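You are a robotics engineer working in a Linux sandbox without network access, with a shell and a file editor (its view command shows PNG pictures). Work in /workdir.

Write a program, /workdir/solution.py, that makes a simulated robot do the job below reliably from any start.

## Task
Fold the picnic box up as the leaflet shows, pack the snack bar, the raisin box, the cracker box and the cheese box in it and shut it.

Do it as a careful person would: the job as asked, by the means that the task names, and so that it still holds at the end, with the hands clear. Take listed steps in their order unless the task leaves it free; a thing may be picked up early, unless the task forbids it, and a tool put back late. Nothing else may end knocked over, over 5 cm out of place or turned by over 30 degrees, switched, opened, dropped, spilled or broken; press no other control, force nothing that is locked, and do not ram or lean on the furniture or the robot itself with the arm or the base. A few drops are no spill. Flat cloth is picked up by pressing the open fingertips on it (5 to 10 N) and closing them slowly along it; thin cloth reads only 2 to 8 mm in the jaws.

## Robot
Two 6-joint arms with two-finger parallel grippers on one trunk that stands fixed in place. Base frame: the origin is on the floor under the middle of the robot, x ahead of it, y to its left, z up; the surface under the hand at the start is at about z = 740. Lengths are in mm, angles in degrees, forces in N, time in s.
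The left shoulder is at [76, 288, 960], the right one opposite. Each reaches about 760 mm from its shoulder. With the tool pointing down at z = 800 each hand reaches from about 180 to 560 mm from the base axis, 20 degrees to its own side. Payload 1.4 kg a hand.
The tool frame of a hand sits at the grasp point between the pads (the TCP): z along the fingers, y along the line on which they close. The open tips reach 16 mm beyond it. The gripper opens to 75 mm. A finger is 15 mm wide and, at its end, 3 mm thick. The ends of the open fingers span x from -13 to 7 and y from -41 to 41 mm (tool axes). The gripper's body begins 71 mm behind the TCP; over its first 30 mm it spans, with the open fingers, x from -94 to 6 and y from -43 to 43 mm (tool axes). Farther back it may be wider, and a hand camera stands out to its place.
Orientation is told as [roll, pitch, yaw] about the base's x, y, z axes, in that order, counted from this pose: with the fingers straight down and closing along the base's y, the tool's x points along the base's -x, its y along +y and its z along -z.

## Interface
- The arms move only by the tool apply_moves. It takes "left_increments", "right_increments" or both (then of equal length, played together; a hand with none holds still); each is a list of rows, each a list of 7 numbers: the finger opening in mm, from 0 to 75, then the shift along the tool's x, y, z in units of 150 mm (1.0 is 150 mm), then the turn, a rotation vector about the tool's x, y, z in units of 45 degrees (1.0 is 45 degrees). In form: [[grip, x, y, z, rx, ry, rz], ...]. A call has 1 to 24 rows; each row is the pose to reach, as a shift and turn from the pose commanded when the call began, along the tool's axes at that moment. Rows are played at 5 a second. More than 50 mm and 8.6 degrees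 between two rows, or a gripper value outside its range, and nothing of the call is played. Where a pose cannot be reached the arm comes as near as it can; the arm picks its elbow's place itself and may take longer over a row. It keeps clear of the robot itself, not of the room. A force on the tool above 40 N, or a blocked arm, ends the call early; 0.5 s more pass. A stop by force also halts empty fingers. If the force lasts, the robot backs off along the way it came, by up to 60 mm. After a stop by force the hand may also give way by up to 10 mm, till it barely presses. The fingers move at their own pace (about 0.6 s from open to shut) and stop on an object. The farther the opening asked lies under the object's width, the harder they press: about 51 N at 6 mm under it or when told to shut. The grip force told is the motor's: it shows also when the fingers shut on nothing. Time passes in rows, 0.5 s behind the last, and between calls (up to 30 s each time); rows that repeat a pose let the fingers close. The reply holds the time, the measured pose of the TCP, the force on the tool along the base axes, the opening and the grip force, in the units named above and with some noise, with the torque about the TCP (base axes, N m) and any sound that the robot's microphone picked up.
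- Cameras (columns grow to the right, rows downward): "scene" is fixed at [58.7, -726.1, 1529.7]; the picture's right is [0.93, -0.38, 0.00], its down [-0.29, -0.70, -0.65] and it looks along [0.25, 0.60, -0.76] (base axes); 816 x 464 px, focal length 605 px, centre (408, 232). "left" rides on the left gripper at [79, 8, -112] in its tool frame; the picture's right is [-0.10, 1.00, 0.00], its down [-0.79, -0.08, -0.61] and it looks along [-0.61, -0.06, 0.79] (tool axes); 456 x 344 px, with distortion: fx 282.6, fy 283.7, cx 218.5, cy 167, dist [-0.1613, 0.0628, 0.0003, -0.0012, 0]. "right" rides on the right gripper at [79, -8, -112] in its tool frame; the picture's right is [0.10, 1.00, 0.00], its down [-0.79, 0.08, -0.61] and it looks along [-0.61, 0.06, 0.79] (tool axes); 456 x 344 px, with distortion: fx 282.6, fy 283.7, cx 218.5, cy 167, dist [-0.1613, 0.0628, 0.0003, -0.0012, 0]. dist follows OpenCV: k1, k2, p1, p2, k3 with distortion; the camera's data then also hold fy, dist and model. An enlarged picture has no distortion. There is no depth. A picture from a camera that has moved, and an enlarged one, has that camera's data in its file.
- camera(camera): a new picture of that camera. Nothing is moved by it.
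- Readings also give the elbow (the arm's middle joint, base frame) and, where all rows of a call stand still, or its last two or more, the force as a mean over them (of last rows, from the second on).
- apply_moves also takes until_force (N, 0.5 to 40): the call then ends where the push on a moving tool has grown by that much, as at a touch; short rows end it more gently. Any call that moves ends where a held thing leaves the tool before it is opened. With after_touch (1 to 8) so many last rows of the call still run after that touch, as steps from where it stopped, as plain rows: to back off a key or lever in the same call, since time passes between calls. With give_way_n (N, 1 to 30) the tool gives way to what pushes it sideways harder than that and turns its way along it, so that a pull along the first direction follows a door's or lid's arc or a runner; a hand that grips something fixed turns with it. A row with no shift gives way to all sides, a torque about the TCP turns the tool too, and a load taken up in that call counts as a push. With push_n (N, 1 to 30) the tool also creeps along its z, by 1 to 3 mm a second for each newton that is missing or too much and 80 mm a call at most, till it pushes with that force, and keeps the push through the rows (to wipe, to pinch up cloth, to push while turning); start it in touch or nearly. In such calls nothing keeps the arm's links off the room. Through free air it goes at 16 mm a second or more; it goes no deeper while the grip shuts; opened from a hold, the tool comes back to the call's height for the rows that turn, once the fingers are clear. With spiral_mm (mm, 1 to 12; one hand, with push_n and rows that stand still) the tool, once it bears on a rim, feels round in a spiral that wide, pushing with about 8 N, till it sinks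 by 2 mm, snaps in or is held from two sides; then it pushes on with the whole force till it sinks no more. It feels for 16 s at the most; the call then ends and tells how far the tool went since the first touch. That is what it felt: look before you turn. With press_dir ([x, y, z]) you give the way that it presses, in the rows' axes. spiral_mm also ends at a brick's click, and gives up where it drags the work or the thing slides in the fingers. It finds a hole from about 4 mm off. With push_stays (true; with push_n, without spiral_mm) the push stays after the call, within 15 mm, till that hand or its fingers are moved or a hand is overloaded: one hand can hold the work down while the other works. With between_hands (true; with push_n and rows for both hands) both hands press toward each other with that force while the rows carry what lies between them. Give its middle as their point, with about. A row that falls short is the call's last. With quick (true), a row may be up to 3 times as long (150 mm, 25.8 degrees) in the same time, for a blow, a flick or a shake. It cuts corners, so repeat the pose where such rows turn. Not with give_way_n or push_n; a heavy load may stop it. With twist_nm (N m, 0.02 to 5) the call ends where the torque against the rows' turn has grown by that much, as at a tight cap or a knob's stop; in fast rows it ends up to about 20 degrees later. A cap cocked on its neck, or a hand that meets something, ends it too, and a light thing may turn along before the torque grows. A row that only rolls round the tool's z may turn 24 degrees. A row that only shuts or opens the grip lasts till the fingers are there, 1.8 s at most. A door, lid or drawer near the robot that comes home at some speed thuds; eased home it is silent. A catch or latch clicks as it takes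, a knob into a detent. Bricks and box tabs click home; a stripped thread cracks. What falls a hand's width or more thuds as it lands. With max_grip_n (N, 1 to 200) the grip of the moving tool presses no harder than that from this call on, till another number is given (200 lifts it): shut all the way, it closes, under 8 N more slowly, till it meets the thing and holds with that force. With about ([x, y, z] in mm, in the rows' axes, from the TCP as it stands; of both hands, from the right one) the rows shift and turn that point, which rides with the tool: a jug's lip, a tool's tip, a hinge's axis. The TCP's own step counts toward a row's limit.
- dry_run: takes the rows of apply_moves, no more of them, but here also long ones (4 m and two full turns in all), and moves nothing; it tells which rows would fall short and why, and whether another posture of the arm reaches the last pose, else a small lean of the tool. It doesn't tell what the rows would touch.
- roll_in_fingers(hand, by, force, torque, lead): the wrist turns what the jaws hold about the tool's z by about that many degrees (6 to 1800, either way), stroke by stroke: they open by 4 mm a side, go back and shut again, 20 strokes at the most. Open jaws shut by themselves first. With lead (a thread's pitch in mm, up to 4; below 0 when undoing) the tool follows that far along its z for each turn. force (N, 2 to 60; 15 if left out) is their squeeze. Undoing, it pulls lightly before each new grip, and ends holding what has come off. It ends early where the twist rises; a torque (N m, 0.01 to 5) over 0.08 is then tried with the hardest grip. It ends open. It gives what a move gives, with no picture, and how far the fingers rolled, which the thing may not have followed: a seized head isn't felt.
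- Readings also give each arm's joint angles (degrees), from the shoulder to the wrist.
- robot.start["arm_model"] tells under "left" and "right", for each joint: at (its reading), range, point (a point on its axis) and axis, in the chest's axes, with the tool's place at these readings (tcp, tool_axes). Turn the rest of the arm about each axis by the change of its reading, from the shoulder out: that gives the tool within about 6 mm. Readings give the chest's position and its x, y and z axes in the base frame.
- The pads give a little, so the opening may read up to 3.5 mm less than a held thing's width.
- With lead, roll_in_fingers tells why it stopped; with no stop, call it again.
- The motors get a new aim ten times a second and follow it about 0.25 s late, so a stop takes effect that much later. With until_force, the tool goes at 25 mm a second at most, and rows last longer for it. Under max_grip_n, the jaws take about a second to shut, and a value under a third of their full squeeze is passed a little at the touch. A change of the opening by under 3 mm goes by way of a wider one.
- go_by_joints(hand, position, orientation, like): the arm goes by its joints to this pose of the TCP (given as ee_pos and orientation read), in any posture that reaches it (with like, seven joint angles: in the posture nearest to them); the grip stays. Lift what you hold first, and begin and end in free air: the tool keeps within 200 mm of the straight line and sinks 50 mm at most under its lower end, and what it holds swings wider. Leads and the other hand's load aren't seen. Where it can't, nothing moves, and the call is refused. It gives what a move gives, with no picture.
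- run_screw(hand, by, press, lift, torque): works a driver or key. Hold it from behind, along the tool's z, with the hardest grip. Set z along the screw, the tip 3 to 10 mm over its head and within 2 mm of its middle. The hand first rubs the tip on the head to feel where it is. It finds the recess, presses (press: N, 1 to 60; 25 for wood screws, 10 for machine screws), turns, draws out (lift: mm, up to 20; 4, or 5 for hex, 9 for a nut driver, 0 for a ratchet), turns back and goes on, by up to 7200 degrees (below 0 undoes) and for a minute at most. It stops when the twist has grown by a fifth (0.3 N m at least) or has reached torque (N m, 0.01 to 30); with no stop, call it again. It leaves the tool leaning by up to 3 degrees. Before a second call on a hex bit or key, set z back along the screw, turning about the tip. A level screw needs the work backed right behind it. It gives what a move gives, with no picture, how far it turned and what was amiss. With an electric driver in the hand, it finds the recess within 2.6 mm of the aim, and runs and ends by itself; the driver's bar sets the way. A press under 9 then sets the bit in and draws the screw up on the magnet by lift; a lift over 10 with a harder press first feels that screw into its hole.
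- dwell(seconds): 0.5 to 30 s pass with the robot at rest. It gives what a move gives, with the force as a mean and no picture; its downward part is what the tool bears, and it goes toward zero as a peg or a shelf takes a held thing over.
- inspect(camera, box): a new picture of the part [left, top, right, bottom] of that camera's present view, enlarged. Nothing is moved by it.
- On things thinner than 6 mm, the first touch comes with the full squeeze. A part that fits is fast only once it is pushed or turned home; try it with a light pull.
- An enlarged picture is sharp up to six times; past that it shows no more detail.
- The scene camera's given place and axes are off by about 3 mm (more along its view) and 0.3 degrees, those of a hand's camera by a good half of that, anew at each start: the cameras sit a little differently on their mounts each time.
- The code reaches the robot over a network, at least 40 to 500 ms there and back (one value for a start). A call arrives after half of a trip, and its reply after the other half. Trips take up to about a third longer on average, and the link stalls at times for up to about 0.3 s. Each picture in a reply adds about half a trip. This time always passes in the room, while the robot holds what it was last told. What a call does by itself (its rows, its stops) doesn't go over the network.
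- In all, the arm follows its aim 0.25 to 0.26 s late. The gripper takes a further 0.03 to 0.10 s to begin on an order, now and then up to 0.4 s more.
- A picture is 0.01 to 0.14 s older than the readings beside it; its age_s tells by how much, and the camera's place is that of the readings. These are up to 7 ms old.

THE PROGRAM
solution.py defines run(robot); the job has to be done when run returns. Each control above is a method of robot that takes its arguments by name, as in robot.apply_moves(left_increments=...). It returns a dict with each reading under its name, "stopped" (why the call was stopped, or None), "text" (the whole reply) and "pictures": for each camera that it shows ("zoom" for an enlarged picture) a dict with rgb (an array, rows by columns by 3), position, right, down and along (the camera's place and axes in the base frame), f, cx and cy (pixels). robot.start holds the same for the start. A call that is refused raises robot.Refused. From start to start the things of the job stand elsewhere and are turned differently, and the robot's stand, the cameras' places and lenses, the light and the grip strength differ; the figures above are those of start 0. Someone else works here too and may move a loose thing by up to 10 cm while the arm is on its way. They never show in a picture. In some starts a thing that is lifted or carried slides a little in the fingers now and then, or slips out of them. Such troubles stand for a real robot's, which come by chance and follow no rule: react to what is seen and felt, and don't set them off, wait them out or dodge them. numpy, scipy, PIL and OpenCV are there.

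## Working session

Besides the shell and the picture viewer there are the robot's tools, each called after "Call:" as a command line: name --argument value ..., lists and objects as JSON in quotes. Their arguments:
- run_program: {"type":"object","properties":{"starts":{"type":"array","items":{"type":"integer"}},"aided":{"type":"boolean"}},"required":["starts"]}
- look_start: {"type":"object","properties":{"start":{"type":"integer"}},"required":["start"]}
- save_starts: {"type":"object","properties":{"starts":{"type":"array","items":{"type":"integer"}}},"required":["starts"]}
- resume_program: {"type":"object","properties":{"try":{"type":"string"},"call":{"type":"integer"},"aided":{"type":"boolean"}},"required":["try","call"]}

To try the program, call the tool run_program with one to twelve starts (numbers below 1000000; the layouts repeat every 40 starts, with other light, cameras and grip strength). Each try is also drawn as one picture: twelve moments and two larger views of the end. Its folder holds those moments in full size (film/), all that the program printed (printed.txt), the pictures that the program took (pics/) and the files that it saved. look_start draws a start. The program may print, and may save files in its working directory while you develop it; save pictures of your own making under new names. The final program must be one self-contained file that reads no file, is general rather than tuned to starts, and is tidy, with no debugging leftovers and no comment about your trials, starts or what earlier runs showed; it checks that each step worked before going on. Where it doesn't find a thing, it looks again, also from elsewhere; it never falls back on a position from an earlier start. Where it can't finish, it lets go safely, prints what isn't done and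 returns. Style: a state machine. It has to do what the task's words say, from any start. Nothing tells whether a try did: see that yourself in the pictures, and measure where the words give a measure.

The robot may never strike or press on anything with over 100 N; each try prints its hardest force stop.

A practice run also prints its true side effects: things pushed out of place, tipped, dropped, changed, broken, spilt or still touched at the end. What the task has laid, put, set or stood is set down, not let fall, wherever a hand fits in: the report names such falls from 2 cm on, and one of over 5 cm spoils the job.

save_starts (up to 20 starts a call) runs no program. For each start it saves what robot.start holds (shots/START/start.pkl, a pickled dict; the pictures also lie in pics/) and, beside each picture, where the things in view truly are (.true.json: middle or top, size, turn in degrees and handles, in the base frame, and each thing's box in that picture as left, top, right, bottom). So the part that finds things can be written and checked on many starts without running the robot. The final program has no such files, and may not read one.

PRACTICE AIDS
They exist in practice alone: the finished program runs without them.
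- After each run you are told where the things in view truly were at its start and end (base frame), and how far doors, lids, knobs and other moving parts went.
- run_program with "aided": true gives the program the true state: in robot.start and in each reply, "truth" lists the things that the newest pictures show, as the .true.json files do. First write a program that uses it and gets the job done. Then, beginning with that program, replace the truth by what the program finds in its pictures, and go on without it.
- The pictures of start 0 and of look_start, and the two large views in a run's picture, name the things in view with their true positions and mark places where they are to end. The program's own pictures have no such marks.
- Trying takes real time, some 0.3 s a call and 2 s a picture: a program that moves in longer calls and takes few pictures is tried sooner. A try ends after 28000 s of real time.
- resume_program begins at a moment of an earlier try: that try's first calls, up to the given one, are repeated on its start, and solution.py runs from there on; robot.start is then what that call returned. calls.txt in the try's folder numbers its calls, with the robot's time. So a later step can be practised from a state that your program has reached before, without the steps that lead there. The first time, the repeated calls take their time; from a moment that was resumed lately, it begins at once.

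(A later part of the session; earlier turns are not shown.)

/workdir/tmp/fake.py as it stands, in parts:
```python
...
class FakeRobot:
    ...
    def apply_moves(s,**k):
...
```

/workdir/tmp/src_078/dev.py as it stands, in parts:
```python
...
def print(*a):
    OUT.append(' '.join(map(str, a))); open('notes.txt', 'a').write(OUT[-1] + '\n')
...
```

View /workdir/tmp/m.png

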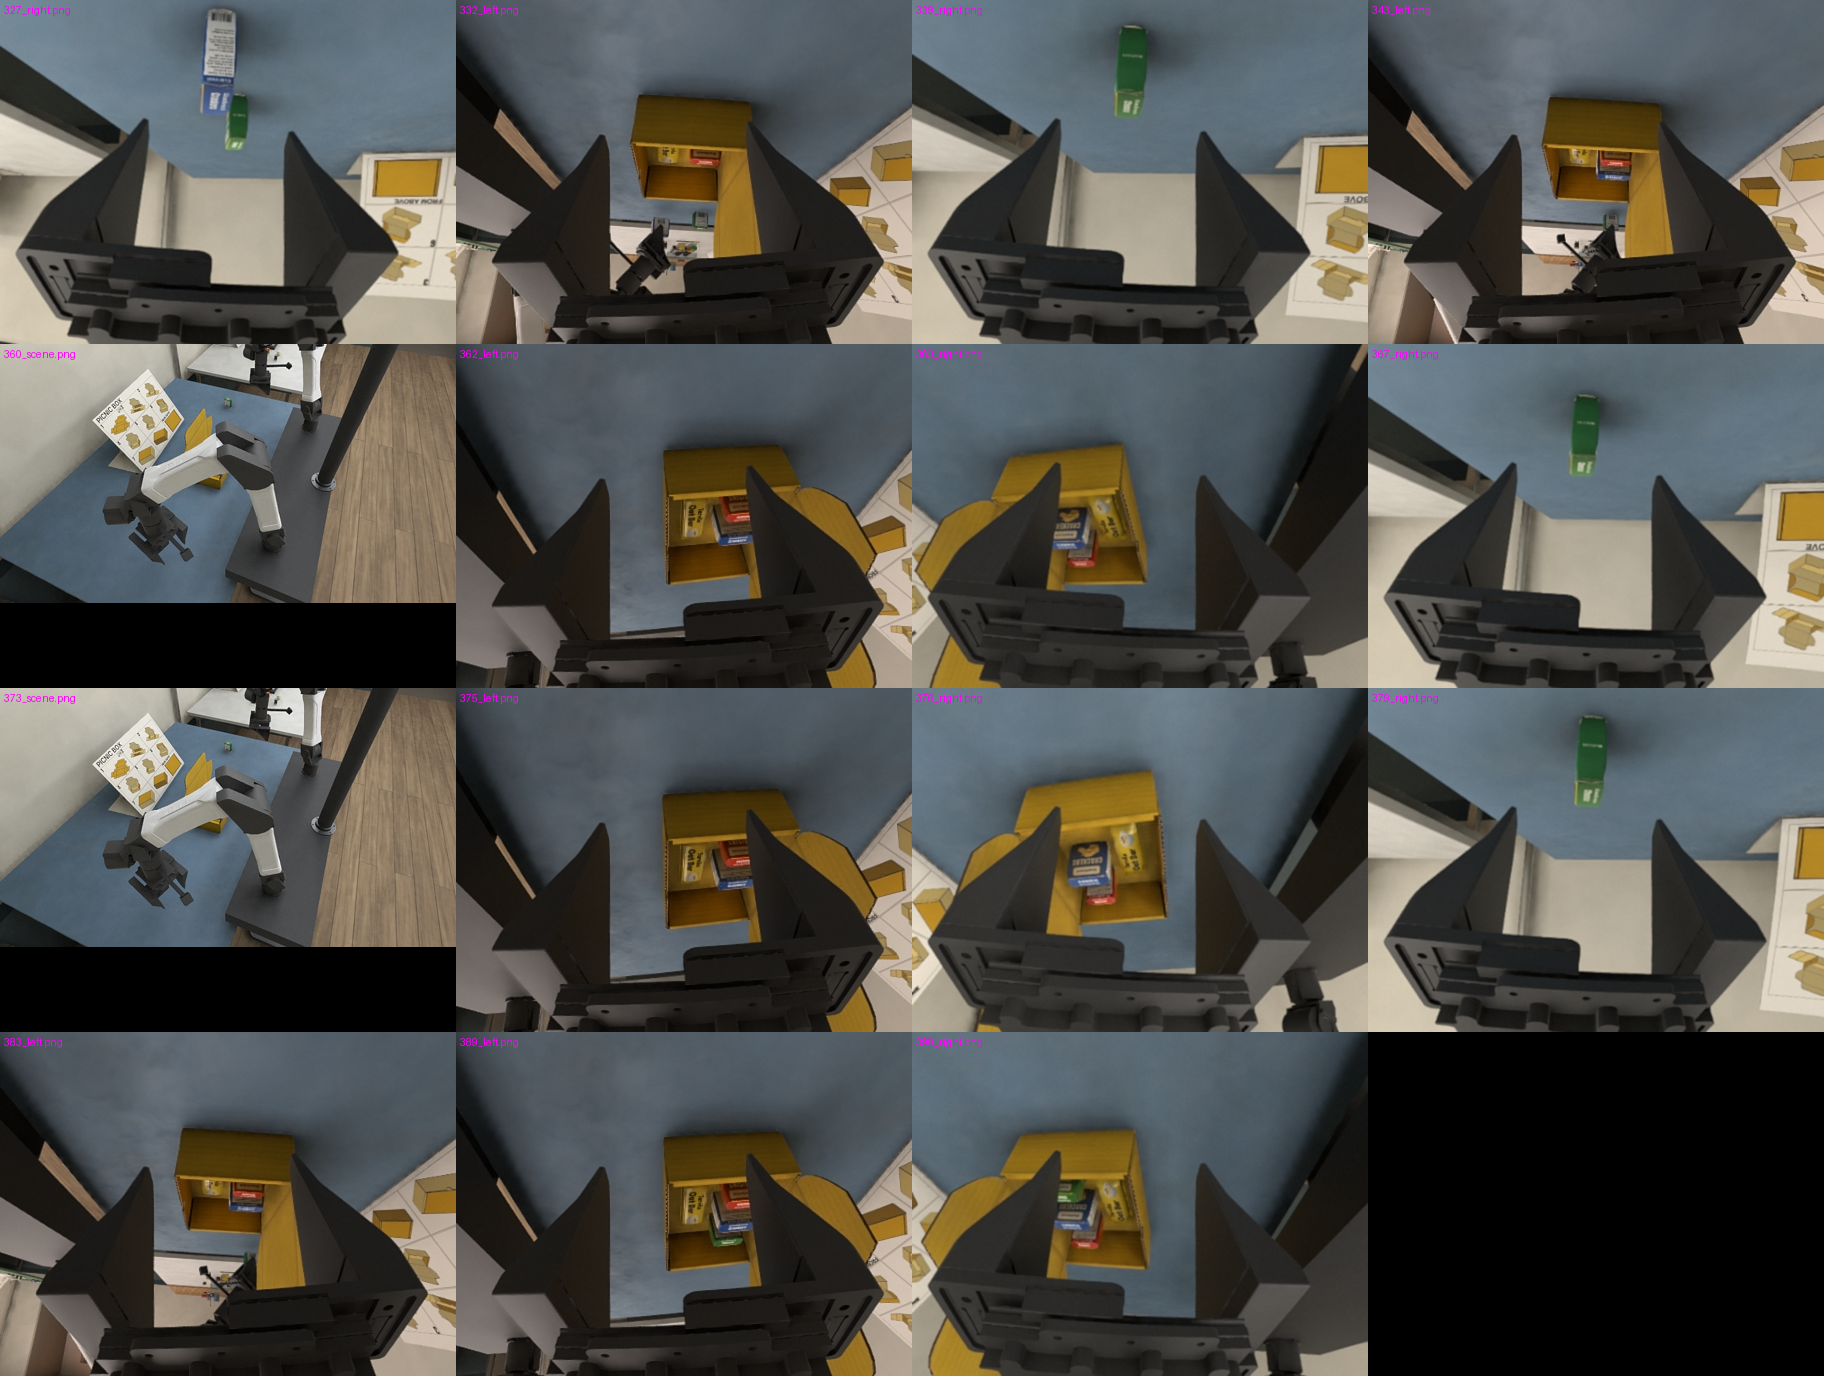

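```bash
cd /workdir; sed -n 300,340p runs/078_start5028/calls.txt | tr '\n' ';'; echo; cat src/dev.py; cat mk.py; cat src/model.py
```

```text
300 661.7 s apply_moves;301 663.0 s apply_moves;302 667.0 s apply_moves;303 667.9 s apply_moves;304 669.4 s apply_moves;305 670.8 s apply_moves;306 672.3 s apply_moves;307 673.4 s apply_moves;308 675.5 s apply_moves;309 676.6 s apply_moves;310 678.8 s apply_moves;311 681.9 s apply_moves;312 682.1 s camera;313 685.4 s apply_moves;314 685.6 s camera;315 686.0 s camera;316 690.5 s apply_moves;317 693.9 s apply_moves;318 694.8 s apply_moves;319 695.0 s camera;320 696.3 s apply_moves;321 698.5 s apply_moves;322 699.6 s apply_moves;323 701.7 s apply_moves;324 705.0 s apply_moves;325 705.2 s camera;326 708.5 s apply_moves;327 708.7 s camera;328 709.0 s camera;329 713.5 s apply_moves;330 717.1 s apply_moves;331 717.3 s camera;332 719.8 s apply_moves;333 723.1 s apply_moves;334 724.2 s apply_moves;335 724.5 s camera;336 729.3 s apply_moves;337 731.4 s apply_moves;338 732.7 s apply_moves;339 734.9 s apply_moves;340 738.5 s apply_moves;


# ---------------- development harness
import pickle, base64, zlib, time, sys
TN = {'front wall': 'front', 'back wall': 'back', 'lid': 'lid', 'tuck flap': 'tuck', 'lid flap': 'tuck'}
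for s_ in HANDS:
    TN.update({s_ + ' outer wall': s_ + ' outer', s_ + ' wall top': s_ + ' top', s_ + ' inner wall': s_ + ' inner', s_ + ' front ear': s_ + ' front ear', s_ + ' back ear': s_ + ' back ear', s_ + ' lid wing': s_ + ' wing'})
def short(n): return ''.join(w[0] for w in n.split()).upper() if ' ' in n else n[:2]
OUT = []
def print(*a):
    OUT.append(' '.join(map(str, a))); open('notes.txt', 'a').write(OUT[-1] + '\n')
class Counted:
    def __init__(s, robot, n): s.robot, s.n, s.start, s.Refused, s.log, s.truth = robot, n, robot.start, robot.Refused, [], robot.start.get('truth', []); s.known = {}
    def __getattr__(s, name):
        def call(**kw):
            r = getattr(s.robot, name)(**kw); s.n += 1; s.truth = r.get('truth', s.truth); s.known.update({t['name']: t for t in s.truth})
            s.log.append((s.n, name, {k: v for k, v in r.items() if k not in ('pictures', 'arm_model')}, [h.q.copy() for h in s.job.hands]))
            odd = [str(v)[:90] for k, v in r.items() if v and (k == 'stopped' or 'out of reach' in k or 'sound' in k or 'heard' in k)]
            if odd: print('   !', s.n, *odd)
            return r
        return call
def overlay(v, B, k=1):
    im = cv2.resize(v.rgb[:, :, ::-1], None, fx=k, fy=k, interpolation=cv2.INTER_CUBIC).copy(); Rs, ts = B.frames()
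    for i, n in enumerate(NAMES):
        o = PANELS[n][3]; P = np.vstack([np.linspace(a, b, 8) for a, b in zip(o, np.roll(o, -1, 0))]); px, ok = v.project(np.c_[P, np.full(len(P), 1.5)] @ Rs[i].T + ts[i])
        q = np.round(((px + .5) * k - .5) * 16).astype(np.int32)
        for j in range(len(q) - 1):
            if ok[j] and ok[j + 1]: cv2.line(im, tuple(map(int, q[j])), tuple(map(int, q[j + 1])), (0, 0, 255), 1, cv2.LINE_AA, 4)
    return im
class Dev(Job):
    def note(self, *words, views=(), box=None, found=None):
        R = self.robot; T = {t['name']: t for t in R.truth}; out = [R.n, *[round(float(w), 1) if isinstance(w, (float, np.floating)) else w.round(1).tolist() if isinstance(w, np.ndarray) else w for w in words]]
        if found is not None:
            for n, s in found.items():
                t = R.known.get(n); out.append(n[:4] + (' NONE' if s is None else ' %d %d' % (s.x, s.y) + ('L' if s.size[2] != SNACKS[n][2] else '') + (' (%.0f %.0f %.0f%s)' % (s.x - t['centre'][0], s.y - t['centre'][1], (s.yaw - t['yaw'] + 90) % 180 - 90, ' tilt' * (t['tilt'] > 3)) if t else '')))
            if found: pickle.dump(([(v.rgb, v.R, v.p, v.f, v.centre, v.dist) for v in views], vars(self.box), vars(self.box), list(R.known.values())), open('s%03d.pkl' % R.n, 'wb'))
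        elif box is not None:
            out = out[:3] + ['est', round(box.x, 1), round(box.y, 1), round(box.yaw, 1), {short(k): round(float(a)) for k, a in box.folds.items() if k in words[2]}, 'mis', round(float(misfit(views, box)), 3)]
            for i, v in enumerate(views): cv2.imwrite('z%03d%s.png' % (R.n, 'abcd'[i]), overlay(v, box))
            pickle.dump(([(v.rgb, v.R, v.p, v.f, v.centre, v.dist) for v in views], vars(self.box), vars(box), R.truth), open('m%03d.pkl' % R.n, 'wb'))
        elif self.box is not None:
            h = self.worker; p, Rm = h.true_pose(*read_pose(self.reading, h.name), h.q); g = h.pose()
            out += ['tip', self.box.local(p + Rm @ vec(-1.5, 0, 16)).round().astype(int).tolist(), 'd', ((p + 16 * Rm[:, 2] - g.p - 16 * g.R[:, 2]) @ rot(EZ, self.box.yaw)).round().astype(int).tolist(), 'a', int(np.degrees(np.linalg.norm(logm(Rm.T @ g.R)))), 'F', [int(x) for x in self.reading[h.name + '_wrist_force']], 'H', int(self.reading[self.other(h).name + '_wrist_force'][2])]
        if 'picnic box' in T:
            b = T['picnic box']; out += ['|', int(b['centre'][0]), int(b['centre'][1]), int(b['yaw'] + 90), *(['tilt', b['tilt']] if b['tilt'] else [])]
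            out += [' '.join('%s%d' % (short(TN.get(n[11:], n)), round(t['now'])) for n, t in T.items() if 'now' in t and abs(t['now']) > 1.9)]
        print(*out)
    def tab(self, hand, *w):
        T = {t['name'][11:]: t.get('now') for t in self.robot.truth}; o, t, i = (T.get(hand.name + n, 0) for n in (' outer wall', ' wall top', ' inner wall'))
        p = vec(108.2, 1.5) + 63.1 * vec(cos(o), sin(o)) + 6.9 * vec(cos(o + t), sin(o + t)) + 63.8 * vec(cos(o + t + i), sin(o + t + i))
        print(self.robot.n, 'tab', *w, o, t, i, p.round(1), 'open', self.reading[hand.name + '_opening'], self.reading[hand.name + '_finger_force'], [int(x) for x in self.reading[hand.name + '_wrist_force']])
    def zoom(self, w=110, at=(0, 0, 40)):
        px = View(self.scene_picture).project(self.box.at(*at)[None])[0][0]
        r = self.robot.inspect(camera='scene', box=[int(max(0, px[0] - w)), int(max(0, px[1] - w * .57)), int(min(816, px[0] + w)), int(min(464, px[1] + w * .57))])
        cv2.imwrite('z%03ds.png' % self.robot.n, r['pictures']['zoom']['rgb'][:, :, ::-1])
    def tipshot(self, hand):
        r = self.robot.inspect(camera=hand.name, box=[150, 75, 302, 189])
        cv2.imwrite('z%03dt.png' % self.robot.n, r['pictures']['zoom']['rgb'][:, :, ::-1])
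def pack(o):
    if isinstance(o, dict): return {k: pack(v) for k, v in o.items()}
    if isinstance(o, list): return [pack(v) for v in o]
    if isinstance(o, Pose): return ('POSE', tuple(o))
    if type(o).__name__ in ('Hand', 'Arm', 'Box', 'Snack'): return ('OBJ', type(o).__name__, pack(vars(o)))
    return o
def unpack(o):
    if isinstance(o, dict): return {k: unpack(v) for k, v in o.items()}
    if isinstance(o, list): return [unpack(v) for v in o]
    if isinstance(o, tuple) and len(o) == 2 and isinstance(o[0], str) and o[0] == 'POSE': return Pose(*o[1])
    if isinstance(o, tuple) and len(o) == 3 and isinstance(o[0], str) and o[0] == 'OBJ':
        x = object.__new__(globals()[o[1]]); vars(x).update(unpack(o[2])); return x
    return o
def snap(job, state):
    d = {k: v for k, v in vars(job).items() if k not in ('robot', 'carried')}; d['worker'] = job.hands.index(job.worker); d['reading'] = {k: v for k, v in job.reading.items() if k not in ('pictures', 'truth', 'text')}
    d['rim'] = job.rim and (job.hands.index(job.rim.hand), *job.rim[1:])
    open('snap_%s_%d.txt' % (state, job.robot.n), 'w').write(base64.b64encode(zlib.compress(pickle.dumps((job.robot.n, state, pack(d))))).decode())
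    print('==', state, job.robot.n, 't', job.reading.get('time_s'))
def watched(state):
    def f(self, *a):
        snap(self, state)
        return 'done' if state == LAST else getattr(Job, state)(self, *a)
    return f
for s_ in [*STATES, 'recover']: setattr(Dev, s_, watched(s_))
def run(robot):
    if SNAP:
        n, state, d = pickle.loads(zlib.decompress(base64.b64decode(SNAP))); job = object.__new__(Dev); vars(job).update(unpack(d))
        job.robot = Counted(robot, n); job.worker = job.hands[job.worker]; state = FIRST or state
        job.rim = d.get('rim') and Rim(job.hands[d['rim'][0]], *d['rim'][1:]); job.box = job.box.folded({})
        for x in job.snacks.values(): vars(x).setdefault('parked', True); vars(x).setdefault('packed', False)
    else:
        job = Dev(Counted(robot, 0)); state = 'survey'; job.scene_picture = dict(robot.start['pictures']['scene'], rgb=np.zeros((464, 816, 3), np.uint8))
    job.robot.job = job
    try:
        if state == 'exp': state = job.exp()
        job.run(state)
    finally:
        job.note('end')
        sys.stdout.write('\n'.join([x for x in OUT[:-TAIL] if x.startswith('Trying')] + OUT[-TAIL:]) + '\n')
        pickle.dump(job.robot.log, open('log.pkl', 'wb'))
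"""mk.py [LAST] [snapfile [FIRST]]: build a development solution.py;  mk.py final: the clean one"""
import sys,os,re
a=sys.argv[1:]+['']*3
src=''.join(open(f'/workdir/src/{n}.py').read() for n in('base','model','geo','view','hand','snack','rig','skills','job'))
if a[0]=='final':
    src=src.replace("    def note(self, *words, **more): pass\n\n","")
    src=re.sub(r'(?m)^ *self\.(note|tab)\(.*\n','',src)
else:
    src+=f"\nTAIL={os.environ.get('TAIL',40 if a[1] else 1)}\nLAST={a[0]!r}\nFIRST={a[2]!r}\nSNAP={open(a[1]).read() if a[1] else ''!r}\n"+open('/workdir/src/dev.py').read()
    if a[2].startswith('exp'): src+='\n'+open('/workdir/src/exp.py').read()
compile(src,'solution','exec')
open('/workdir/solution.py','w').write(src)


TABLE = 740.0
BOARD = 3.0
FLAT = 25.0
EAR_IN = 83.0
ROLLED_IN = 65.0
WING_IN = 72.0
TUCK_IN = 38.0
LOWERED = 29.0
SHUT = 80.0
WORKPLACE = (411.0, 0.0, 0.0)


def blank():
    """The panels of the flat blank: name -> (parent, hinge point, outward direction, outline).

    The box frame has u from the front wall to the lid and v to the left, from the middle of the floor."""
    def both_ways(half):
        return half + [(u, -v) for u, v in half[::-1]]

    ear = [(70, 105), (127.2, 105), (124.6, 142), (111.4, 167.2), (70, 167.2)]
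    wing = [(132, 96.5), (253.3, 96.5), (234, 151), (187, 151), (164, 138), (145, 123), (134.6, 108)]
    panels = {
        "floor": (None, (0, 0), (1, 0), both_ways([(-66.5, 108.2), (66.5, 108.2)])),
        "front": ("floor", (-66.5, 0), (-1, 0), both_ways([(-129, 105), (-66.5, 105)])),
        "back": ("floor", (66.5, 0), (1, 0), both_ways([(66.5, 105), (129.5, 105)])),
        "lid": ("back", (129.5, 0), (1, 0), both_ways([(129.5, 96.5), (259, 96.5)])),
        "tuck": ("lid", (259, 0), (1, 0), both_ways([(259, 92.5), (297, 92.5), (307, 88), (314, 80), (316.4, 72)])),
    }
    for side, s in (("left", 1), ("right", -1)):
        for name, parent, v0, outline in (
            ("front ear", "front", 105, [(-u, v) for u, v in ear]),
            ("back ear", "back", 105, ear),
            ("wing", "lid", 96.5, wing),
            ("outer", "floor", 108.2, [(-68, 108.2), (68, 108.2), (68, 171.3), (-68, 171.3)]),
            ("top", side + " outer", 171.3, [(-63.5, 171.3), (63.5, 171.3), (63.5, 178.2), (-63.5, 178.2)]),
            ("inner", side + " top", 178.2, [(-63.4, 178.2), (63.4, 178.2), (60.7, 239), (-60.7, 239)]),
        ):
            panels[side + " " + name] = (parent, (0, s * v0), (0, s), [(u, s * v) for u, v in outline])
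    out = {}
    for name, (parent, hinge, way, outline) in panels.items():
        outline = np.array(outline, float)
        if cv2.contourArea(outline.astype(np.float32), oriented=True) < 0:
            outline = outline[::-1]
        out[name] = (parent, vec(*hinge, BOARD / 2), vec(*way, 0), outline)
    return out


PANELS = blank()
NAMES = list(PANELS)


def within(outline, uv, margin=0.0):
    """Which of these points lie in a convex outline, grown by the margin."""
    side = np.roll(outline, -1, 0) - outline
    normal = np.c_[side[:, 1], -side[:, 0]] / np.linalg.norm(side, axis=1)[:, None]
    return (uv @ normal.T - (outline * normal).sum(1) <= margin).all(1)


def outline_points():
    """Points along the panels' edges: panel number, place, outward normal, and whether the edge is a crease."""
    rows = []
    for i, name in enumerate(NAMES):
        outline = PANELS[name][3]
        for a, b in zip(outline, np.roll(outline, -1, 0)):
            n = max(1, round(np.linalg.norm(b - a) / 6))
            along = unit(b - a)
            rows += [(i, *(a + (b - a) * (k + 0.5) / n), along[1], -along[0]) for k in range(n)]
    rows = np.array(rows)
    u, v = np.abs(rows[:, 1:3]).T
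    notch = (rows[:, 1] < -128) & (v < 13)
    tabs = (v > 238) & (u > 19) & (u < 51)
    rows = list(rows[~notch & ~tabs])
    rows += [(NAMES.index("front"), -129 + 10 * np.cos(a), 10 * np.sin(a), -np.cos(a), -np.sin(a)) for a in (-1, -0.5, 0, 0.5, 1)]
    rows = np.array(rows)
    crease = np.any([within(p[3], rows[:, 1:3] + 0.5 * rows[:, 3:5]) for p in PANELS.values()], 0)
    return rows[:, 0].astype(int), rows[:, 1:3], rows[:, 3:5], crease


EDGE_PANEL, EDGE_AT, EDGE_NORMAL, EDGE_CREASE = outline_points()


class Box:
    """Where the box stands and how far each crease is folded, in degrees."""

    def __init__(self, x, y, yaw, folds=None):
        self.x, self.y, self.yaw = x, y, yaw
        self.folds = {**dict.fromkeys(NAMES, 0.0), **(folds or {})}

    def toward(self, goal, share):
        """The box moved by this share of the way to a pose (x, y, yaw)."""
        return Box(*(vec(self.x, self.y, self.yaw) * (1 - share) + vec(*goal) * share), self.folds)

    def is_at(self, goal, near):
        return np.hypot(self.x - goal[0], self.y - goal[1]) < near and abs(self.yaw - goal[2]) < near / 3.5

    def contains(self, snack):
        return (np.abs(self.local(vec(snack.x, snack.y, TABLE))[:2]) < (66, 105)).all()

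    def way(self, u, v, z):
        return rot(EZ, self.yaw) @ vec(u, v, z)

    def at(self, u, v, z):
        return vec(self.x, self.y, TABLE) + self.way(u, v, z)

    def local(self, p):
        return (p - vec(self.x, self.y, TABLE)) @ rot(EZ, self.yaw)

    def folded(self, folds):
        return Box(self.x, self.y, self.yaw, {**self.folds, **folds})

    def on(self, name, u, v, z=BOARD / 2):
        """Where this point of the flat blank now is on its panel, and the panel's axes."""
        R, t = (part[NAMES.index(name)] for part in self.frames())
        return R @ vec(u, v, z) + t, R

    def frames(self):
        """For each panel the turn and shift that take its flat points to the base frame."""
        out = {None: (rot(EZ, self.yaw), vec(self.x, self.y, TABLE))}
        for name, (parent, hinge, way, _) in PANELS.items():
            R, t = out[parent]
            fold = expm(vec(way[1], -way[0], 0) * np.radians(self.folds[name]))
            out[name] = (R @ fold, t + R @ (hinge - fold @ hinge))
        return np.array([out[n][0] for n in NAMES]), np.array([out[n][1] for n in NAMES])
```

```bash
cd /workdir; sed -n 280,312p runs/078_start5028/calls.txt | tr '\n' ';'; echo; grep -l "out of reach" runs/0[67]*/notes.txt runs/0[67]*/printed.txt 2>/dev/null; grep -h -B4 -A2 "out of reach" runs/07*/notes.txt | cut -c1-260 | head -80; cat src/base.py | head -100
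```

```text
280 623.1 s apply_moves;281 623.4 s camera;282 625.8 s apply_moves;283 629.1 s apply_moves;284 630.3 s apply_moves;285 630.5 s camera;286 634.8 s apply_moves;287 636.9 s apply_moves;288 638.2 s apply_moves;289 640.4 s apply_moves;290 641.6 s apply_moves;291 645.1 s apply_moves;292 645.4 s camera;293 647.6 s apply_moves;294 650.9 s apply_moves;295 652.6 s apply_moves;296 652.8 s camera;297 656.9 s apply_moves;298 659.0 s apply_moves;299 660.6 s apply_moves;300 661.7 s apply_moves;301 663.0 s apply_moves;302 667.0 s apply_moves;303 667.9 s apply_moves;304 669.4 s apply_moves;305 670.8 s apply_moves;306 672.3 s apply_moves;307 673.4 s apply_moves;308 675.5 s apply_moves;309 676.6 s apply_moves;310 678.8 s apply_moves;311 681.9 s apply_moves;312 682.1 s camera;
runs/066_start13/notes.txt
runs/070_start60/notes.txt
runs/071_start67/notes.txt
runs/066_start13/printed.txt
runs/070_start60/printed.txt
runs/071_start67/printed.txt
runs/074_start5000/printed.txt
runs/074_start5011/printed.txt
runs/078_start5028/printed.txt
273 pack raisin box -12.6 (20, 40, np.float64(6.3)) tip [26, -53, 131] d [0, -1, -2] a 0 F [0, 0, -2] H 0 | 400 4 3 RT93 RI86 RO90 RBE90 RFE90 ba88 fr87
276 close rais 324 464 (7 6 2) | 400 4 3 RT93 RO90 RI86 RBE90 fr87 ba88 LFE90
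   ! 277 row 1 (row 1: the arm would meet the robot's body; short by 4.0 mm and 0.0 degrees)
277 trouble tip [-82, 445, 81] d [0, 0, 0] a 0 F [-1, 0, -1] H 0 | 400 4 3 RT93 RO90 RI86 RBE90 fr87 ba88 LFE90
Trying to pack the snacks: a move was cut short, out of reach.
== recover 277 t 569.4
286 measure 552 est 403.0 4.2 3.1 {'li': 0} mis 0.025 | 400 4 3 RT93 RFE90 RO90 LT94 RI86 LFE90 LO90 RBE90
--
463 measure 343 est 361.4 -17.9 7.6 {'li': 57, 'tu': 17} mis 0.0 | 359 -15 8 LW90 LT93 RW90 RT93 LO90 LFE90 RFE90 LI86 RO90 tu15 li56 fr85 ba91
== shut_lid 463 t 948.4
   ! 464 row 12 (row 12: the arm would meet the robot's body; short by 6.0 mm and 0.0 degrees)
464 trouble tip [-87, 9, 61] d [0, 0, 0] a 0 F [0, 0, 5] H 0 | 359 -15 8 ba91 fr85 tu15 li56 RFE90 RW90 LFE90 LW90 LT93 LI86 RT93 LO90 RO90
Trying to shut the lid: a move was cut short, out of reach.
== recover 464 t 968.2
473 measure 307 est 361.4 -17.3 7.5 {'li': 57, 'tu': 17} mis 0.0 | 359 -15 8 LW90 LT93 RW90 RT93 RFE90 LO90 LFE90 LI86 RO90 tu15 li56 fr85 ba91
== shut_lid 473 t 982.5
   ! 474 row 12 (row 12: the arm would meet the robot's body; short by 9.0 mm and 0.0 degrees)
474 trouble tip [-89, 12, 64] d [0, 0, 0] a 0 F [0, -3, 8] H 1 | 359 -15 8 ba91 fr85 tu15 li56 RFE90 LFE90 RW90 LW90 LI86 LT93 LO90 RT93 RO90
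Trying to shut the lid: a move was cut short, out of reach.
Not done: shut the lid.
479 end tip [-109, -435, 155] d [-2, -3, 11] a 2 F [-4, 1, -1] H 0 | 359 -15 8 RT93 RFE90 RW90 RO90 LT93 LW90 LO90 LFE90 LI86 tu15
"""Folds a picnic box from its flat blank, packs four snacks in it and shuts it.

Lengths are in mm, angles in degrees and forces in N. The job is a state machine (class Job, at the end). It stands on
a model of the blank that is fitted to the pictures, and on arms whose errors are learnt from the first pictures of it.
"""
import re
from collections import Counter, namedtuple
from contextlib import suppress

import cv2
import numpy as np
from scipy.spatial.transform import Rotation as Rot

DOWN = np.diag([-1.0, 1.0, -1.0])
HANDS = ("left", "right")
EX, _, EZ = np.eye(3)
Pose = namedtuple("Pose", "p R grip push", defaults=[np.zeros(3)])


class Trouble(Exception):
    """A step did not work out."""


def require(condition, trouble):
    if not condition:
        raise Trouble(trouble)


def vec(*a):
    return np.array(a, float)


def cos(deg):
    return np.cos(np.radians(deg))


def sin(deg):
    return np.sin(np.radians(deg))


def unit(v):
    return np.asarray(v, float) / np.linalg.norm(v)


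def rot(axis, deg):
    return cv2.Rodrigues(unit(axis) * np.radians(deg))[0]


def expm(w):
    return cv2.Rodrigues(np.asarray(w, float))[0]


def logm(R):
    return cv2.Rodrigues(R)[0].ravel()


def axes(z, x):
    """Tool axes with the fingers along z and the camera's side as near to x as can be."""
    z = unit(z)
    x = unit(x - z * (z @ np.asarray(x, float)))
    return np.column_stack([x, np.cross(z, x), z])


class Arm:
    """Kinematics of one arm, in the base frame."""

    def __init__(self, start, hand):
        m = start["arm_model"][hand]
        C, c = np.array(start["chest axes"]).T, np.array(start["chest position"])
        use = [0, 1, 3, 4, 5, 6]
        self.q0 = np.array(m["at"])[use]
        self.lo, self.hi = (np.array(m["range"])[use] + (2, -2)).T
        self.point = np.array(m["point"])[use] @ C.T + c
        self.axis = np.array([unit(a) for a in np.array(m["axis"])[use] @ C.T])
        self.tcp = C @ m["tcp"] + c
        self.tool = Rot.from_matrix(C @ np.array(m["tool_axes"]).T).as_matrix()

    def chain(self, q):
        R, t, points, dirs = np.eye(3), np.zeros(3), [], []
        for p, a, d in zip(self.point, self.axis, np.radians(q - self.q0)):
            points.append(R @ p + t)
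            dirs.append(R @ a)
            R = R @ expm(a * d)
            t = points[-1] - R @ p
        return R @ self.tcp + t, R @ self.tool, np.array(points), np.array(dirs)

    def solve(self, p, R, q=None):
        """Joint angles for a pose, and by how much they miss it (mm and degrees); at a joint's end the turn gives way."""
        q = self.q0.copy() if q is None else q.copy()
        for _ in range(40):
            p1, R1, points, dirs = self.chain(q)
            e = np.r_[p - p1, 40 * cv2.Rodrigues(R @ R1.T)[0].ravel()]
            J = np.vstack([np.cross(dirs, p1 - points).T, 40 * dirs.T])
            d = np.linalg.solve(J.T @ J + 10 * np.eye(6), J.T @ e)
            J[:, ((q <= self.lo) & (d < 0)) | ((q >= self.hi) & (d > 0))] = 0
            d = np.degrees(np.linalg.solve(J.T @ J + 10 * np.eye(6), J.T @ e))
            if np.abs(d).max() < 0.01:
                break
            q = np.clip(q + d * min(1, 20 / np.abs(d).max()), self.lo, self.hi)
        return q, np.linalg.norm(e[:3]) + np.degrees(np.linalg.norm(e[3:]) / 40)
```

```bash
cd /workdir; cat > solution.py <<'E'
def run(robot):
    for k, v in robot.start.items():
        if k not in ("pictures", "arm_model", "text", "truth"):
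            print(k, v)
E
```

```text
(no output)
```

Call:
resume_program --try "078_start5028" --call 298

```text
start 5028: the program ran to its end; ended at 659 s after 0 calls; force stops 0; side effects: pb cheese is still touched; picture: runs/079_start5028/film.png
truly, at the start (base frame, mm): picnic box middle [284.0, 28.0, 741.0], turned -81.0 degrees; snack bar middle [340.0, 422.0, 750.0], turned 97.0 degrees; picnic box inside top [288.0, 29.0, 743.0], turned -81.0 degrees; raisin box middle [392.0, 254.0, 768.0], turned -118.0 degrees; cracker box middle [584.0, -253.0, 768.0], turned -51.0 degrees; cheese box middle [354.0, -268.0, 765.0], turned 30.0 degrees; picnic box right outer wall middle [307.0, -110.0, 741.0], turned to 0.0 degrees (shut 90.0, open 0.0); picnic box left back ear middle [358.0, 177.0, 741.0], turned to 0.0 degrees (shut 90.0, open 0.0); picnic box right wall top middle [312.0, -144.0, 741.0], turned to 0.0 degrees (shut 90.0, open 0.0); picnic box right inner wall middle [318.0, -178.0, 741.0], turned to 0.0 degrees (shut 90.0, open 0.0); picnic box right back ear middle [401.0, -89.0, 741.0], turned to 0.0 degrees (shut 90.0, open 0.0); picnic box left outer wall middle [262.0, 167.0, 741.0], turned to 0.0 degrees (shut 90.0, open 0.0); picnic box left wall top middle [256.0, 201.0, 741.0], turned to 0.0 degrees (shut 90.0, open 0.0); picnic box left lid wing middle [458.0, 179.0, 741.0], turned to 0.0 degrees (shut 90.0, open 0.0); picnic box back wall middle [381.0, 44.0, 741.0], turned to -0.0 degrees (shut 90.0, open 0.0); picnic box left inner wall middle [251.0, 235.0, 741.0], turned to 0.0 degrees (shut 90.0, open 0.0)
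truly, at the end (base frame, mm): picnic box middle [402.0, -6.0, 741.0], turned -87.0 degrees; snack bar middle [374.0, -8.0, 753.0], turned -86.0 degrees; picnic box inside top [406.0, -6.0, 743.0], turned -87.0 degrees; raisin box middle [420.0, 46.0, 771.0], turned -177.0 degrees; cracker box middle [426.0, -6.0, 771.0], turned 2.0 degrees; cheese box middle [439.0, -53.0, 768.0], turned 2.0 degrees; picnic box right back ear middle [444.0, -109.0, 772.0], turned to 89.6 degrees (shut 90.0, open 0.0); picnic box right inner wall middle [407.0, -107.0, 773.0], turned to 86.6 degrees (shut 90.0, open 0.0); picnic box back wall middle [469.0, -3.0, 773.0], turned to 89.2 degrees (shut 90.0, open 0.0); picnic box right wall top middle [407.0, -111.0, 804.0], turned to 92.7 degrees (shut 90.0, open 0.0); picnic box right outer wall middle [407.0, -115.0, 773.0], turned to 89.6 degrees (shut 90.0, open 0.0); picnic box lid middle [470.0, -3.0, 869.0], turned to 0.1 degrees (shut 90.0, open 0.0); picnic box front wall middle [334.0, -10.0, 773.0], turned to 87.5 degrees (shut 90.0, open 0.0); picnic box right lid wing middle [476.0, -123.0, 871.0], turned to 1.2 degrees (shut 90.0, open 0.0); picnic box left inner wall middle [397.0, 95.0, 773.0], turned to 86.5 degrees (shut 90.0, open 0.0); picnic box left back ear middle [434.0, 101.0, 772.0], turned to 89.6 degrees (shut 90.0, open 0.0)
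truly, parts that move: picnic box right outer wall turns from 90 (shut) to 0 (open) degrees: 0 at the start, -0.1 to 90.4 on the way, 89.6 at the end; picnic box left back ear turns from 90 (shut) to 0 (open) degrees: 0 at the start, -38.6 to 149.1 on the way, 89.6 at the end; picnic box right wall top turns from 90 (shut) to 0 (open) degrees: 0 at the start, 0 to 98.3 on the way, 92.7 at the end; picnic box right inner wall turns from 90 (shut) to 0 (open) degrees: 0 at the start, -0.1 to 109.9 on the way, 86.6 at the end; picnic box right back ear turns from 90 (shut) to 0 (open) degrees: 0 at the start, -39.8 to 150.1 on the way, 89.6 at the end; picnic box left outer wall turns from 90 (shut) to 0 (open) degrees: 0 at the start, -0.1 to 90.4 on the way, 89.6 at the end; picnic box left wall top turns from 90 (shut) to 0 (open) degrees: 0 at the start, 0 to 98.2 on the way, 92.9 at the end; picnic box left lid wing turns from 90 (shut) to 0 (open) degrees: 0 at the start, 0 to 0 on the way, 0 at the end
stopped None
time_s 659.0
left_ee_pos [367.6, 258.3, 887.0]
left_orientation [-10.5, -29.3, -75.0]
left_wrist_force [-1.7, -0.8, -0.3]
left_wrist_torque [0.0, 0.0, 0.0]
left_opening 74.5
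left_finger_force 0.1
left_joint angles [-1.1, 16.5, 0.0, 107.7, 60.0, 59.3, -80.1]
left_elbow [155.1, 302.0, 1213.1]
right_ee_pos [428.7, -44.2, 791.8]
right_orientation [1.5, -45.7, 1.8]
right_wrist_force [-3.3, -2.1, 14.5]
right_wrist_torque [-0.14, 0.05, -0.01]
right_opening 19.8
right_finger_force 13.7
right_joint angles [41.5, 31.9, 0.0, 119.8, -10.8, 115.9, 29.8]
right_elbow [179.1, -194.2, 1183.9]
right joints allow a turn about the tool's z of [90.0, -150.0]
chest position [-0.2, 0.1, 960.1]
chest axes [[1.0, 0.0, 0.0003], [0.0, 1.0, 0.0], [-0.0003, 0.0, 1.0]]
```

```bash
cd /workdir; cp tmp/final_078.py solution.py; sed -n 1,51p src/geo.py
```

```text
def hand_points(hand, grip):
    """Balls (x, y, z, radius) that cover a gripper, in its tool frame."""
    out = [(-43, 0, z, 31) for z in (-110, -135, -160)]
    out += [(79, 8 if hand == "left" else -8, -112, 20), (45, 0, -115, 8), (15, 0, -118, 8), (-80, 0, -100, 18)]
    out += [(x, y, -80, 11) for x in (-84, -55, -28, -3) for y in (-35, 0, 35)]
    for s in (-1, 1):
        for x, y, z, r in ((-1, 1, 13, 3), (0, 2, 2, 4), (-13, 2, 2, 4), (-2, 5, -15, 6), (-29, 5, -15, 6),
                           (-4, 9, -35, 9), (-25, 9, -35, 9), (-45, 9, -35, 9),
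                           (-7, 14, -58, 12), (-35, 14, -58, 12), (-62, 14, -58, 12), (-88, 14, -62, 11)):
            out.append((x, s * (y + grip / 2), z, r))
    return np.array(out, float)


def arm_balls(arm, q, hand, grip, load):
    """Balls (x, y, z, radius) that cover a whole arm at these joint angles, and the load in its fingers."""
    p, R, P, D = arm.chain(q)
    shoulder, elbow, wrist = P[1], P[2], P[3]
    along = unit(wrist - elbow)
    knee = elbow + 14 * along + 58 * np.cross(along, D[2])
    out = [np.r_[shoulder + (elbow - shoulder) * t, 36] for t in (0.2, 0.4, 0.6, 0.8)]
    out += [np.r_[elbow, 50], np.r_[knee, 45], np.r_[wrist, 44]]
    out += [np.r_[knee + (wrist - knee) * t, 35] for t in (0.2, 0.4, 0.6, 0.8)]
    centre = p + R @ vec(-43, 0, -167)
    out += [np.r_[P[4] + unit(P[4] - centre) * d, 35] for d in (0, 25)] + [np.r_[(wrist + P[4]) / 2, 36]]
    h = np.vstack([hand_points(hand, grip), load])
    return np.vstack([out, np.column_stack([h[:, :3] @ R.T + p, h[:, 3]])])


def gap(a, b):
    return (np.linalg.norm(a[:, None, :3] - b[None, :, :3], axis=2) - a[:, None, 3] - b[None, :, 3]).min()


def stand_gap(balls):
    """Distance of these balls from the robot's own platform and mast."""
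    d = np.maximum(np.abs(balls[:, :3] - vec(35, 0, 835)) - vec(120, 445, 27), 0)
    mast = np.hypot(balls[:, 0] + 40, balls[:, 1]) - 45
    return (np.minimum(np.linalg.norm(d, axis=1), mast) - balls[:, 3]).min()


def card_gaps(balls, box):
    """Distance of these balls from each panel."""
    out = []
    for R, t, name in zip(*box.frames(), NAMES):
        outline, c = PANELS[name][3], (balls[:, :3] - t) @ R
        side = np.roll(outline, -1, 0) - outline
        normal = np.c_[side[:, 1], -side[:, 0]] / np.linalg.norm(side, axis=1)[:, None]
        beside = np.maximum((c[:, :2] @ normal.T - (outline * normal).sum(1)).max(1), 0)
        out.append((np.hypot(beside, np.maximum(np.abs(c[:, 2] - BOARD / 2) - BOARD / 2, 0)) - balls[:, 3]).min())
    return np.array(out)
```

```bash
cd /workdir; cat > solution.py <<'E'
def show(tag, r):
    print(tag, {k: v for k, v in r.items() if k not in ("pictures", "arm_model", "text", "truth") and not k.startswith(("left", "chest"))})
def run(robot):
    print(str(robot.start.get("text"))[:1500])
    show("open", robot.apply_moves(right_increments=[[33, 0, 0, 0, 0, 0, 0]] * 2, max_grip_n=200))
    show("up", robot.apply_moves(right_increments=[[33, 0.07, 0, -0.07, 0, 0, 0], [33, 0.14, 0, -0.14, 0, 0, 0]]))
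    show("shut", robot.apply_moves(right_increments=[[0, 0, 0, 0, 0, 0, 0]] * 2))
E
```

```text
(no output)
```

Call:
resume_program --try "078_start5028" --call 298

```text
start 5028: the program ran to its end; ended at 663 s after 3 calls; force stops 0; side effects: none; picture: runs/080_start5028/film.png
truly, at the start (base frame, mm): picnic box middle [284.0, 28.0, 741.0], turned -81.0 degrees; snack bar middle [340.0, 422.0, 750.0], turned 97.0 degrees; picnic box inside top [288.0, 29.0, 743.0], turned -81.0 degrees; raisin box middle [392.0, 254.0, 768.0], turned -118.0 degrees; cracker box middle [584.0, -253.0, 768.0], turned -51.0 degrees; cheese box middle [354.0, -268.0, 765.0], turned 30.0 degrees; picnic box right outer wall middle [307.0, -110.0, 741.0], turned to 0.0 degrees (shut 90.0, open 0.0); picnic box left back ear middle [358.0, 177.0, 741.0], turned to 0.0 degrees (shut 90.0, open 0.0); picnic box right wall top middle [312.0, -144.0, 741.0], turned to 0.0 degrees (shut 90.0, open 0.0); picnic box right inner wall middle [318.0, -178.0, 741.0], turned to 0.0 degrees (shut 90.0, open 0.0); picnic box right back ear middle [401.0, -89.0, 741.0], turned to 0.0 degrees (shut 90.0, open 0.0); picnic box left outer wall middle [262.0, 167.0, 741.0], turned to 0.0 degrees (shut 90.0, open 0.0); picnic box left wall top middle [256.0, 201.0, 741.0], turned to 0.0 degrees (shut 90.0, open 0.0); picnic box left lid wing middle [458.0, 179.0, 741.0], turned to 0.0 degrees (shut 90.0, open 0.0); picnic box back wall middle [381.0, 44.0, 741.0], turned to -0.0 degrees (shut 90.0, open 0.0); picnic box left inner wall middle [251.0, 235.0, 741.0], turned to 0.0 degrees (shut 90.0, open 0.0)
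truly, at the end (base frame, mm): picnic box middle [402.0, -6.0, 741.0], turned -87.0 degrees; snack bar middle [374.0, -8.0, 753.0], turned -86.0 degrees; picnic box inside top [406.0, -6.0, 743.0], turned -87.0 degrees; raisin box middle [420.0, 46.0, 771.0], turned -177.0 degrees; cracker box middle [426.0, -6.0, 771.0], turned 2.0 degrees; cheese box middle [440.0, -53.0, 768.0], turned 3.0 degrees; picnic box right inner wall middle [407.0, -107.0, 773.0], turned to 86.6 degrees (shut 90.0, open 0.0); picnic box right outer wall middle [408.0, -115.0, 773.0], turned to 89.6 degrees (shut 90.0, open 0.0); picnic box right front ear middle [369.0, -113.0, 773.0], turned to 89.6 degrees (shut 90.0, open 0.0); picnic box right wall top middle [407.0, -111.0, 804.0], turned to 92.7 degrees (shut 90.0, open 0.0); picnic box front wall middle [334.0, -10.0, 773.0], turned to 87.5 degrees (shut 90.0, open 0.0); picnic box back wall middle [469.0, -3.0, 773.0], turned to 89.2 degrees (shut 90.0, open 0.0); picnic box lid middle [470.0, -3.0, 869.0], turned to 0.1 degrees (shut 90.0, open 0.0); picnic box right lid wing middle [476.0, -123.0, 871.0], turned to 1.2 degrees (shut 90.0, open 0.0); picnic box left inner wall middle [397.0, 95.0, 773.0], turned to 86.5 degrees (shut 90.0, open 0.0); picnic box left outer wall middle [397.0, 102.0, 773.0], turned to 89.6 degrees (shut 90.0, open 0.0)
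truly, parts that move: picnic box right outer wall turns from 90 (shut) to 0 (open) degrees: 0 at the start, 0 to 89.6 on the way, 89.6 at the end; picnic box left back ear turns from 90 (shut) to 0 (open) degrees: 0 at the start, 0 to 0 on the way, 0 at the end; picnic box right wall top turns from 90 (shut) to 0 (open) degrees: 0 at the start, 0 to 92.7 on the way, 92.7 at the end; picnic box right inner wall turns from 90 (shut) to 0 (open) degrees: 0 at the start, 0 to 86.6 on the way, 86.6 at the end; picnic box right back ear turns from 90 (shut) to 0 (open) degrees: 0 at the start, 0 to 0 on the way, 0 at the end; picnic box left outer wall turns from 90 (shut) to 0 (open) degrees: 0 at the start, 0 to 89.6 on the way, 89.6 at the end; picnic box left wall top turns from 90 (shut) to 0 (open) degrees: 0 at the start, 0 to 92.9 on the way, 92.9 at the end; picnic box left lid wing turns from 90 (shut) to 0 (open) degrees: 0 at the start, 0 to 0 on the way, 0 at the end
time_s: 659.0
left_ee_pos: [367.6, 258.3, 887.0]
left_orientation: [-10.5, -29.3, -75.0]
left_wrist_force: [-1.7, -0.8, -0.3]
left_wrist_torque: [0.0, 0.0, 0.0]
left_opening: 74.5
left_finger_force: 0.1
left_joint angles: [-1.1, 16.5, 0.0, 107.7, 60.0, 59.3, -80.1]
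left_elbow: [155.1, 302.0, 1213.1]
right_ee_pos: [428.7, -44.2, 791.8]
right_orientation: [1.5, -45.7, 1.8]
right_wrist_force: [-3.3, -2.1, 14.5]
right_wrist_torque: [-0.14, 0.05, -0.01]
right_opening: 19.8
right_finger_force: 13.7
right_joint angles: [41.5, 31.9, 0.0, 119.8, -10.8, 115.9, 29.8]
right_elbow: [179.1, -194.2, 1183.9]
right joints allow a turn about the tool's z of: [90.0, -150.0]
chest position: [-0.2, 0.1, 960.1]
chest axes: [[1.0, 0.0, 0.0003], [0.0, 1.0, 0.0], [-0.0003, 0.0, 1.0]]
open {'stopped': None, 'time_s': 660.6, 'right_ee_pos': [429.5, -43.8, 792.7], 'right_orientation': [1.5, -46.2, 1.7], 'right_wrist_force': [0.5, 0.3, -0.1], 'right_mean force': [0.16, 0.31, 0.96], 'right_wrist_torque': [0.03, -0.02, -0.01], 'right_opening': 32.7, 'right_finger_force': 0.1, 'right_joint angles': [41.7, 31.8, 0.0, 119.9, -11.2, 116.4, 29.8], 'right_elbow': [179.1, -194.2, 1183.9], 'right hand out of reach, approached as far as the arm can': "row 1 (row 1: the arm can't take that pose from this posture; short by 0.0 mm and 3.0 degrees)", "right joints allow a turn about the tool's z of": [90.0, -150.0]}
up {'stopped': None, 'time_s': 661.7, 'right_ee_pos': [388.7, -48.9, 778.5], 'right_orientation': [1.3, -45.8, 1.8], 'right_wrist_force': [3.1, 1.5, -1.7], 'right_wrist_torque': [-0.06, 0.06, 0.04], 'right_opening': 32.7, 'right_finger_force': 0.1, 'right_joint angles': [45.5, 29.6, 0.0, 128.4, -15.5, 118.5, 33.2], 'right_elbow': [166.0, -193.0, 1188.8], "right joints allow a turn about the tool's z of": [80.0, -160.0]}
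shut {'stopped': None, 'time_s': 663.0, 'right_ee_pos': [388.6, -49.1, 778.8], 'right_orientation': [1.3, -45.8, 1.9], 'right_wrist_force': [0.9, -0.4, -1.7], 'right_mean force': [0.86, 0.42, -1.7], 'right_wrist_torque': [0.01, -0.02, 0.03], 'right_opening': 0.0, 'right_finger_force': 41.4, 'right_joint angles': [45.4, 29.6, 0.0, 128.4, -15.4, 118.5, 33.2], 'right_elbow': [165.0, -192.8, 1190.2], "right joints allow a turn about the tool's z of": [80.0, -160.0]}
```

```bash
cd /workdir; cp tmp/final_078.py solution.py; cat src/snack.py | sed -n 1,70p
```

```text
SNACKS = {"snack bar": (125, 34, 21), "cheese box": (46, 20, 50), "cracker box": (52, 22, 56), "raisin box": (42, 19, 56)}
UNKNOWN = 0.125


class Snack:
    """A snack as a block: its middle, its turn, its length, width and height as it lies, and the level under it."""

    def __init__(self, name, x, y, yaw, size=None, level=TABLE):
        self.name, self.x, self.y, self.yaw, self.level = name, x, y, yaw, level
        self.size = vec(*(SNACKS[name] if size is None else size))
        self.parked, self.packed = 0, False

    def put(self, x, y, yaw, level=TABLE):
        return Snack(self.name, x, y, yaw, self.size, level)

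    def points(self, local):
        return local @ rot(EZ, self.yaw).T + vec(self.x, self.y, self.level + self.size[2] / 2)

    def balls(self):
        radius = self.size.min() / 2
        grid = np.meshgrid(*[np.linspace(radius - half, half - radius, int(np.ceil(half / radius * 1.5 - 0.5)))
                             for half in self.size / 2])
        centres = self.points(np.column_stack([g.ravel() for g in grid]))
        return np.c_[centres, np.full(len(centres), radius + 2)]

    def width(self, turn):
        """Its width between fingers that point along this turn from its length."""
        return self.size[1 - round(turn / 90) % 2]

    def grasp(self, turn, lean, near, grip):
        """The fingers astride it, with the wrist leaning toward this turn from its length and nearer to that end by so much."""
        heading = rot(EZ, self.yaw + turn) @ EX
        R = axes(-cos(lean) * EZ - sin(lean) * heading, heading)
        pads = vec(self.x, self.y, self.level + max(15.5, self.size[2] - 22)) + near * heading
        return Pose(pads - 4 * R[:, 2], R, min(75.0, self.width(turn) + grip))

    def corners(self, grow=0.0):
        """The corners of its hull; the bar's wrapper is flat at both ends, and a carton's edges are blunt."""
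        cuts = ((13, 0, 0), (0, 1, 9)) if self.name == "snack bar" else ((2, 0, 0), (0, 2, 0), (0, 0, 2))
        signs = np.array([(x, y, z) for x in (-1, 1) for y in (-1, 1) for z in (-1, 1)])
        return self.points(np.vstack([signs * (self.size / 2 - cut + grow) for cut in cuts]))


def colours(view):
    """Which pixels have the colour of each snack, which that of the bare table, and which are bright."""
    px, seen = view.project(np.array([(x, y, TABLE) for x in range(200, 760, 16) for y in range(-600, 600, 16)]))
    px = px[seen & (sample(view.table, px) > 0)]
    violet = -view.warm - view.green
    plain = [np.median(sample(image, px)) for image in (view.warm, violet, view.light)] if len(px) > 10 else (-0.25, 0.1, 90)
    warmer, bluer, light = view.warm - plain[0], violet - plain[1], plain[2]
    return {"raisin box": (view.green < -0.48) & (view.warm > 0.4) & (view.green + 0.5 * view.warm < -0.05),
            "cheese box": (view.green > 0.24) & (view.green + view.warm > 0.24),
            "cracker box": ((warmer < -0.24) | ((bluer > 0.09) & (warmer < -0.02))) & (view.light > 22),
            "snack bar": (view.warm > 0.55) & (view.green > -0.38) & (view.green < 0),
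            "table": (view.table > 0) & (np.abs(warmer) < 0.14) & (view.light < 1.3 * light),
            "bright": view.light > 0.75 * light}


def hull_mask(view, points, shape, origin=0.0, scale=1.0):
    mask = np.zeros(shape, np.uint8)
    px = (view.project(points)[0] - origin + 0.5) * scale - 0.5
    cv2.fillConvexPoly(mask, cv2.convexHull(np.round(np.clip(px, -2000, 3000) * 8).astype(np.int32)), 1, shift=3)
    return mask


def snack_evidence(view, name, box):
    """Which pixels have the snack's colour, and for each pixel how much speaks for its showing the snack."""
    covered = cv2.dilate(box_mask(view, box), np.ones((9, 9), np.uint8)) > 0
```

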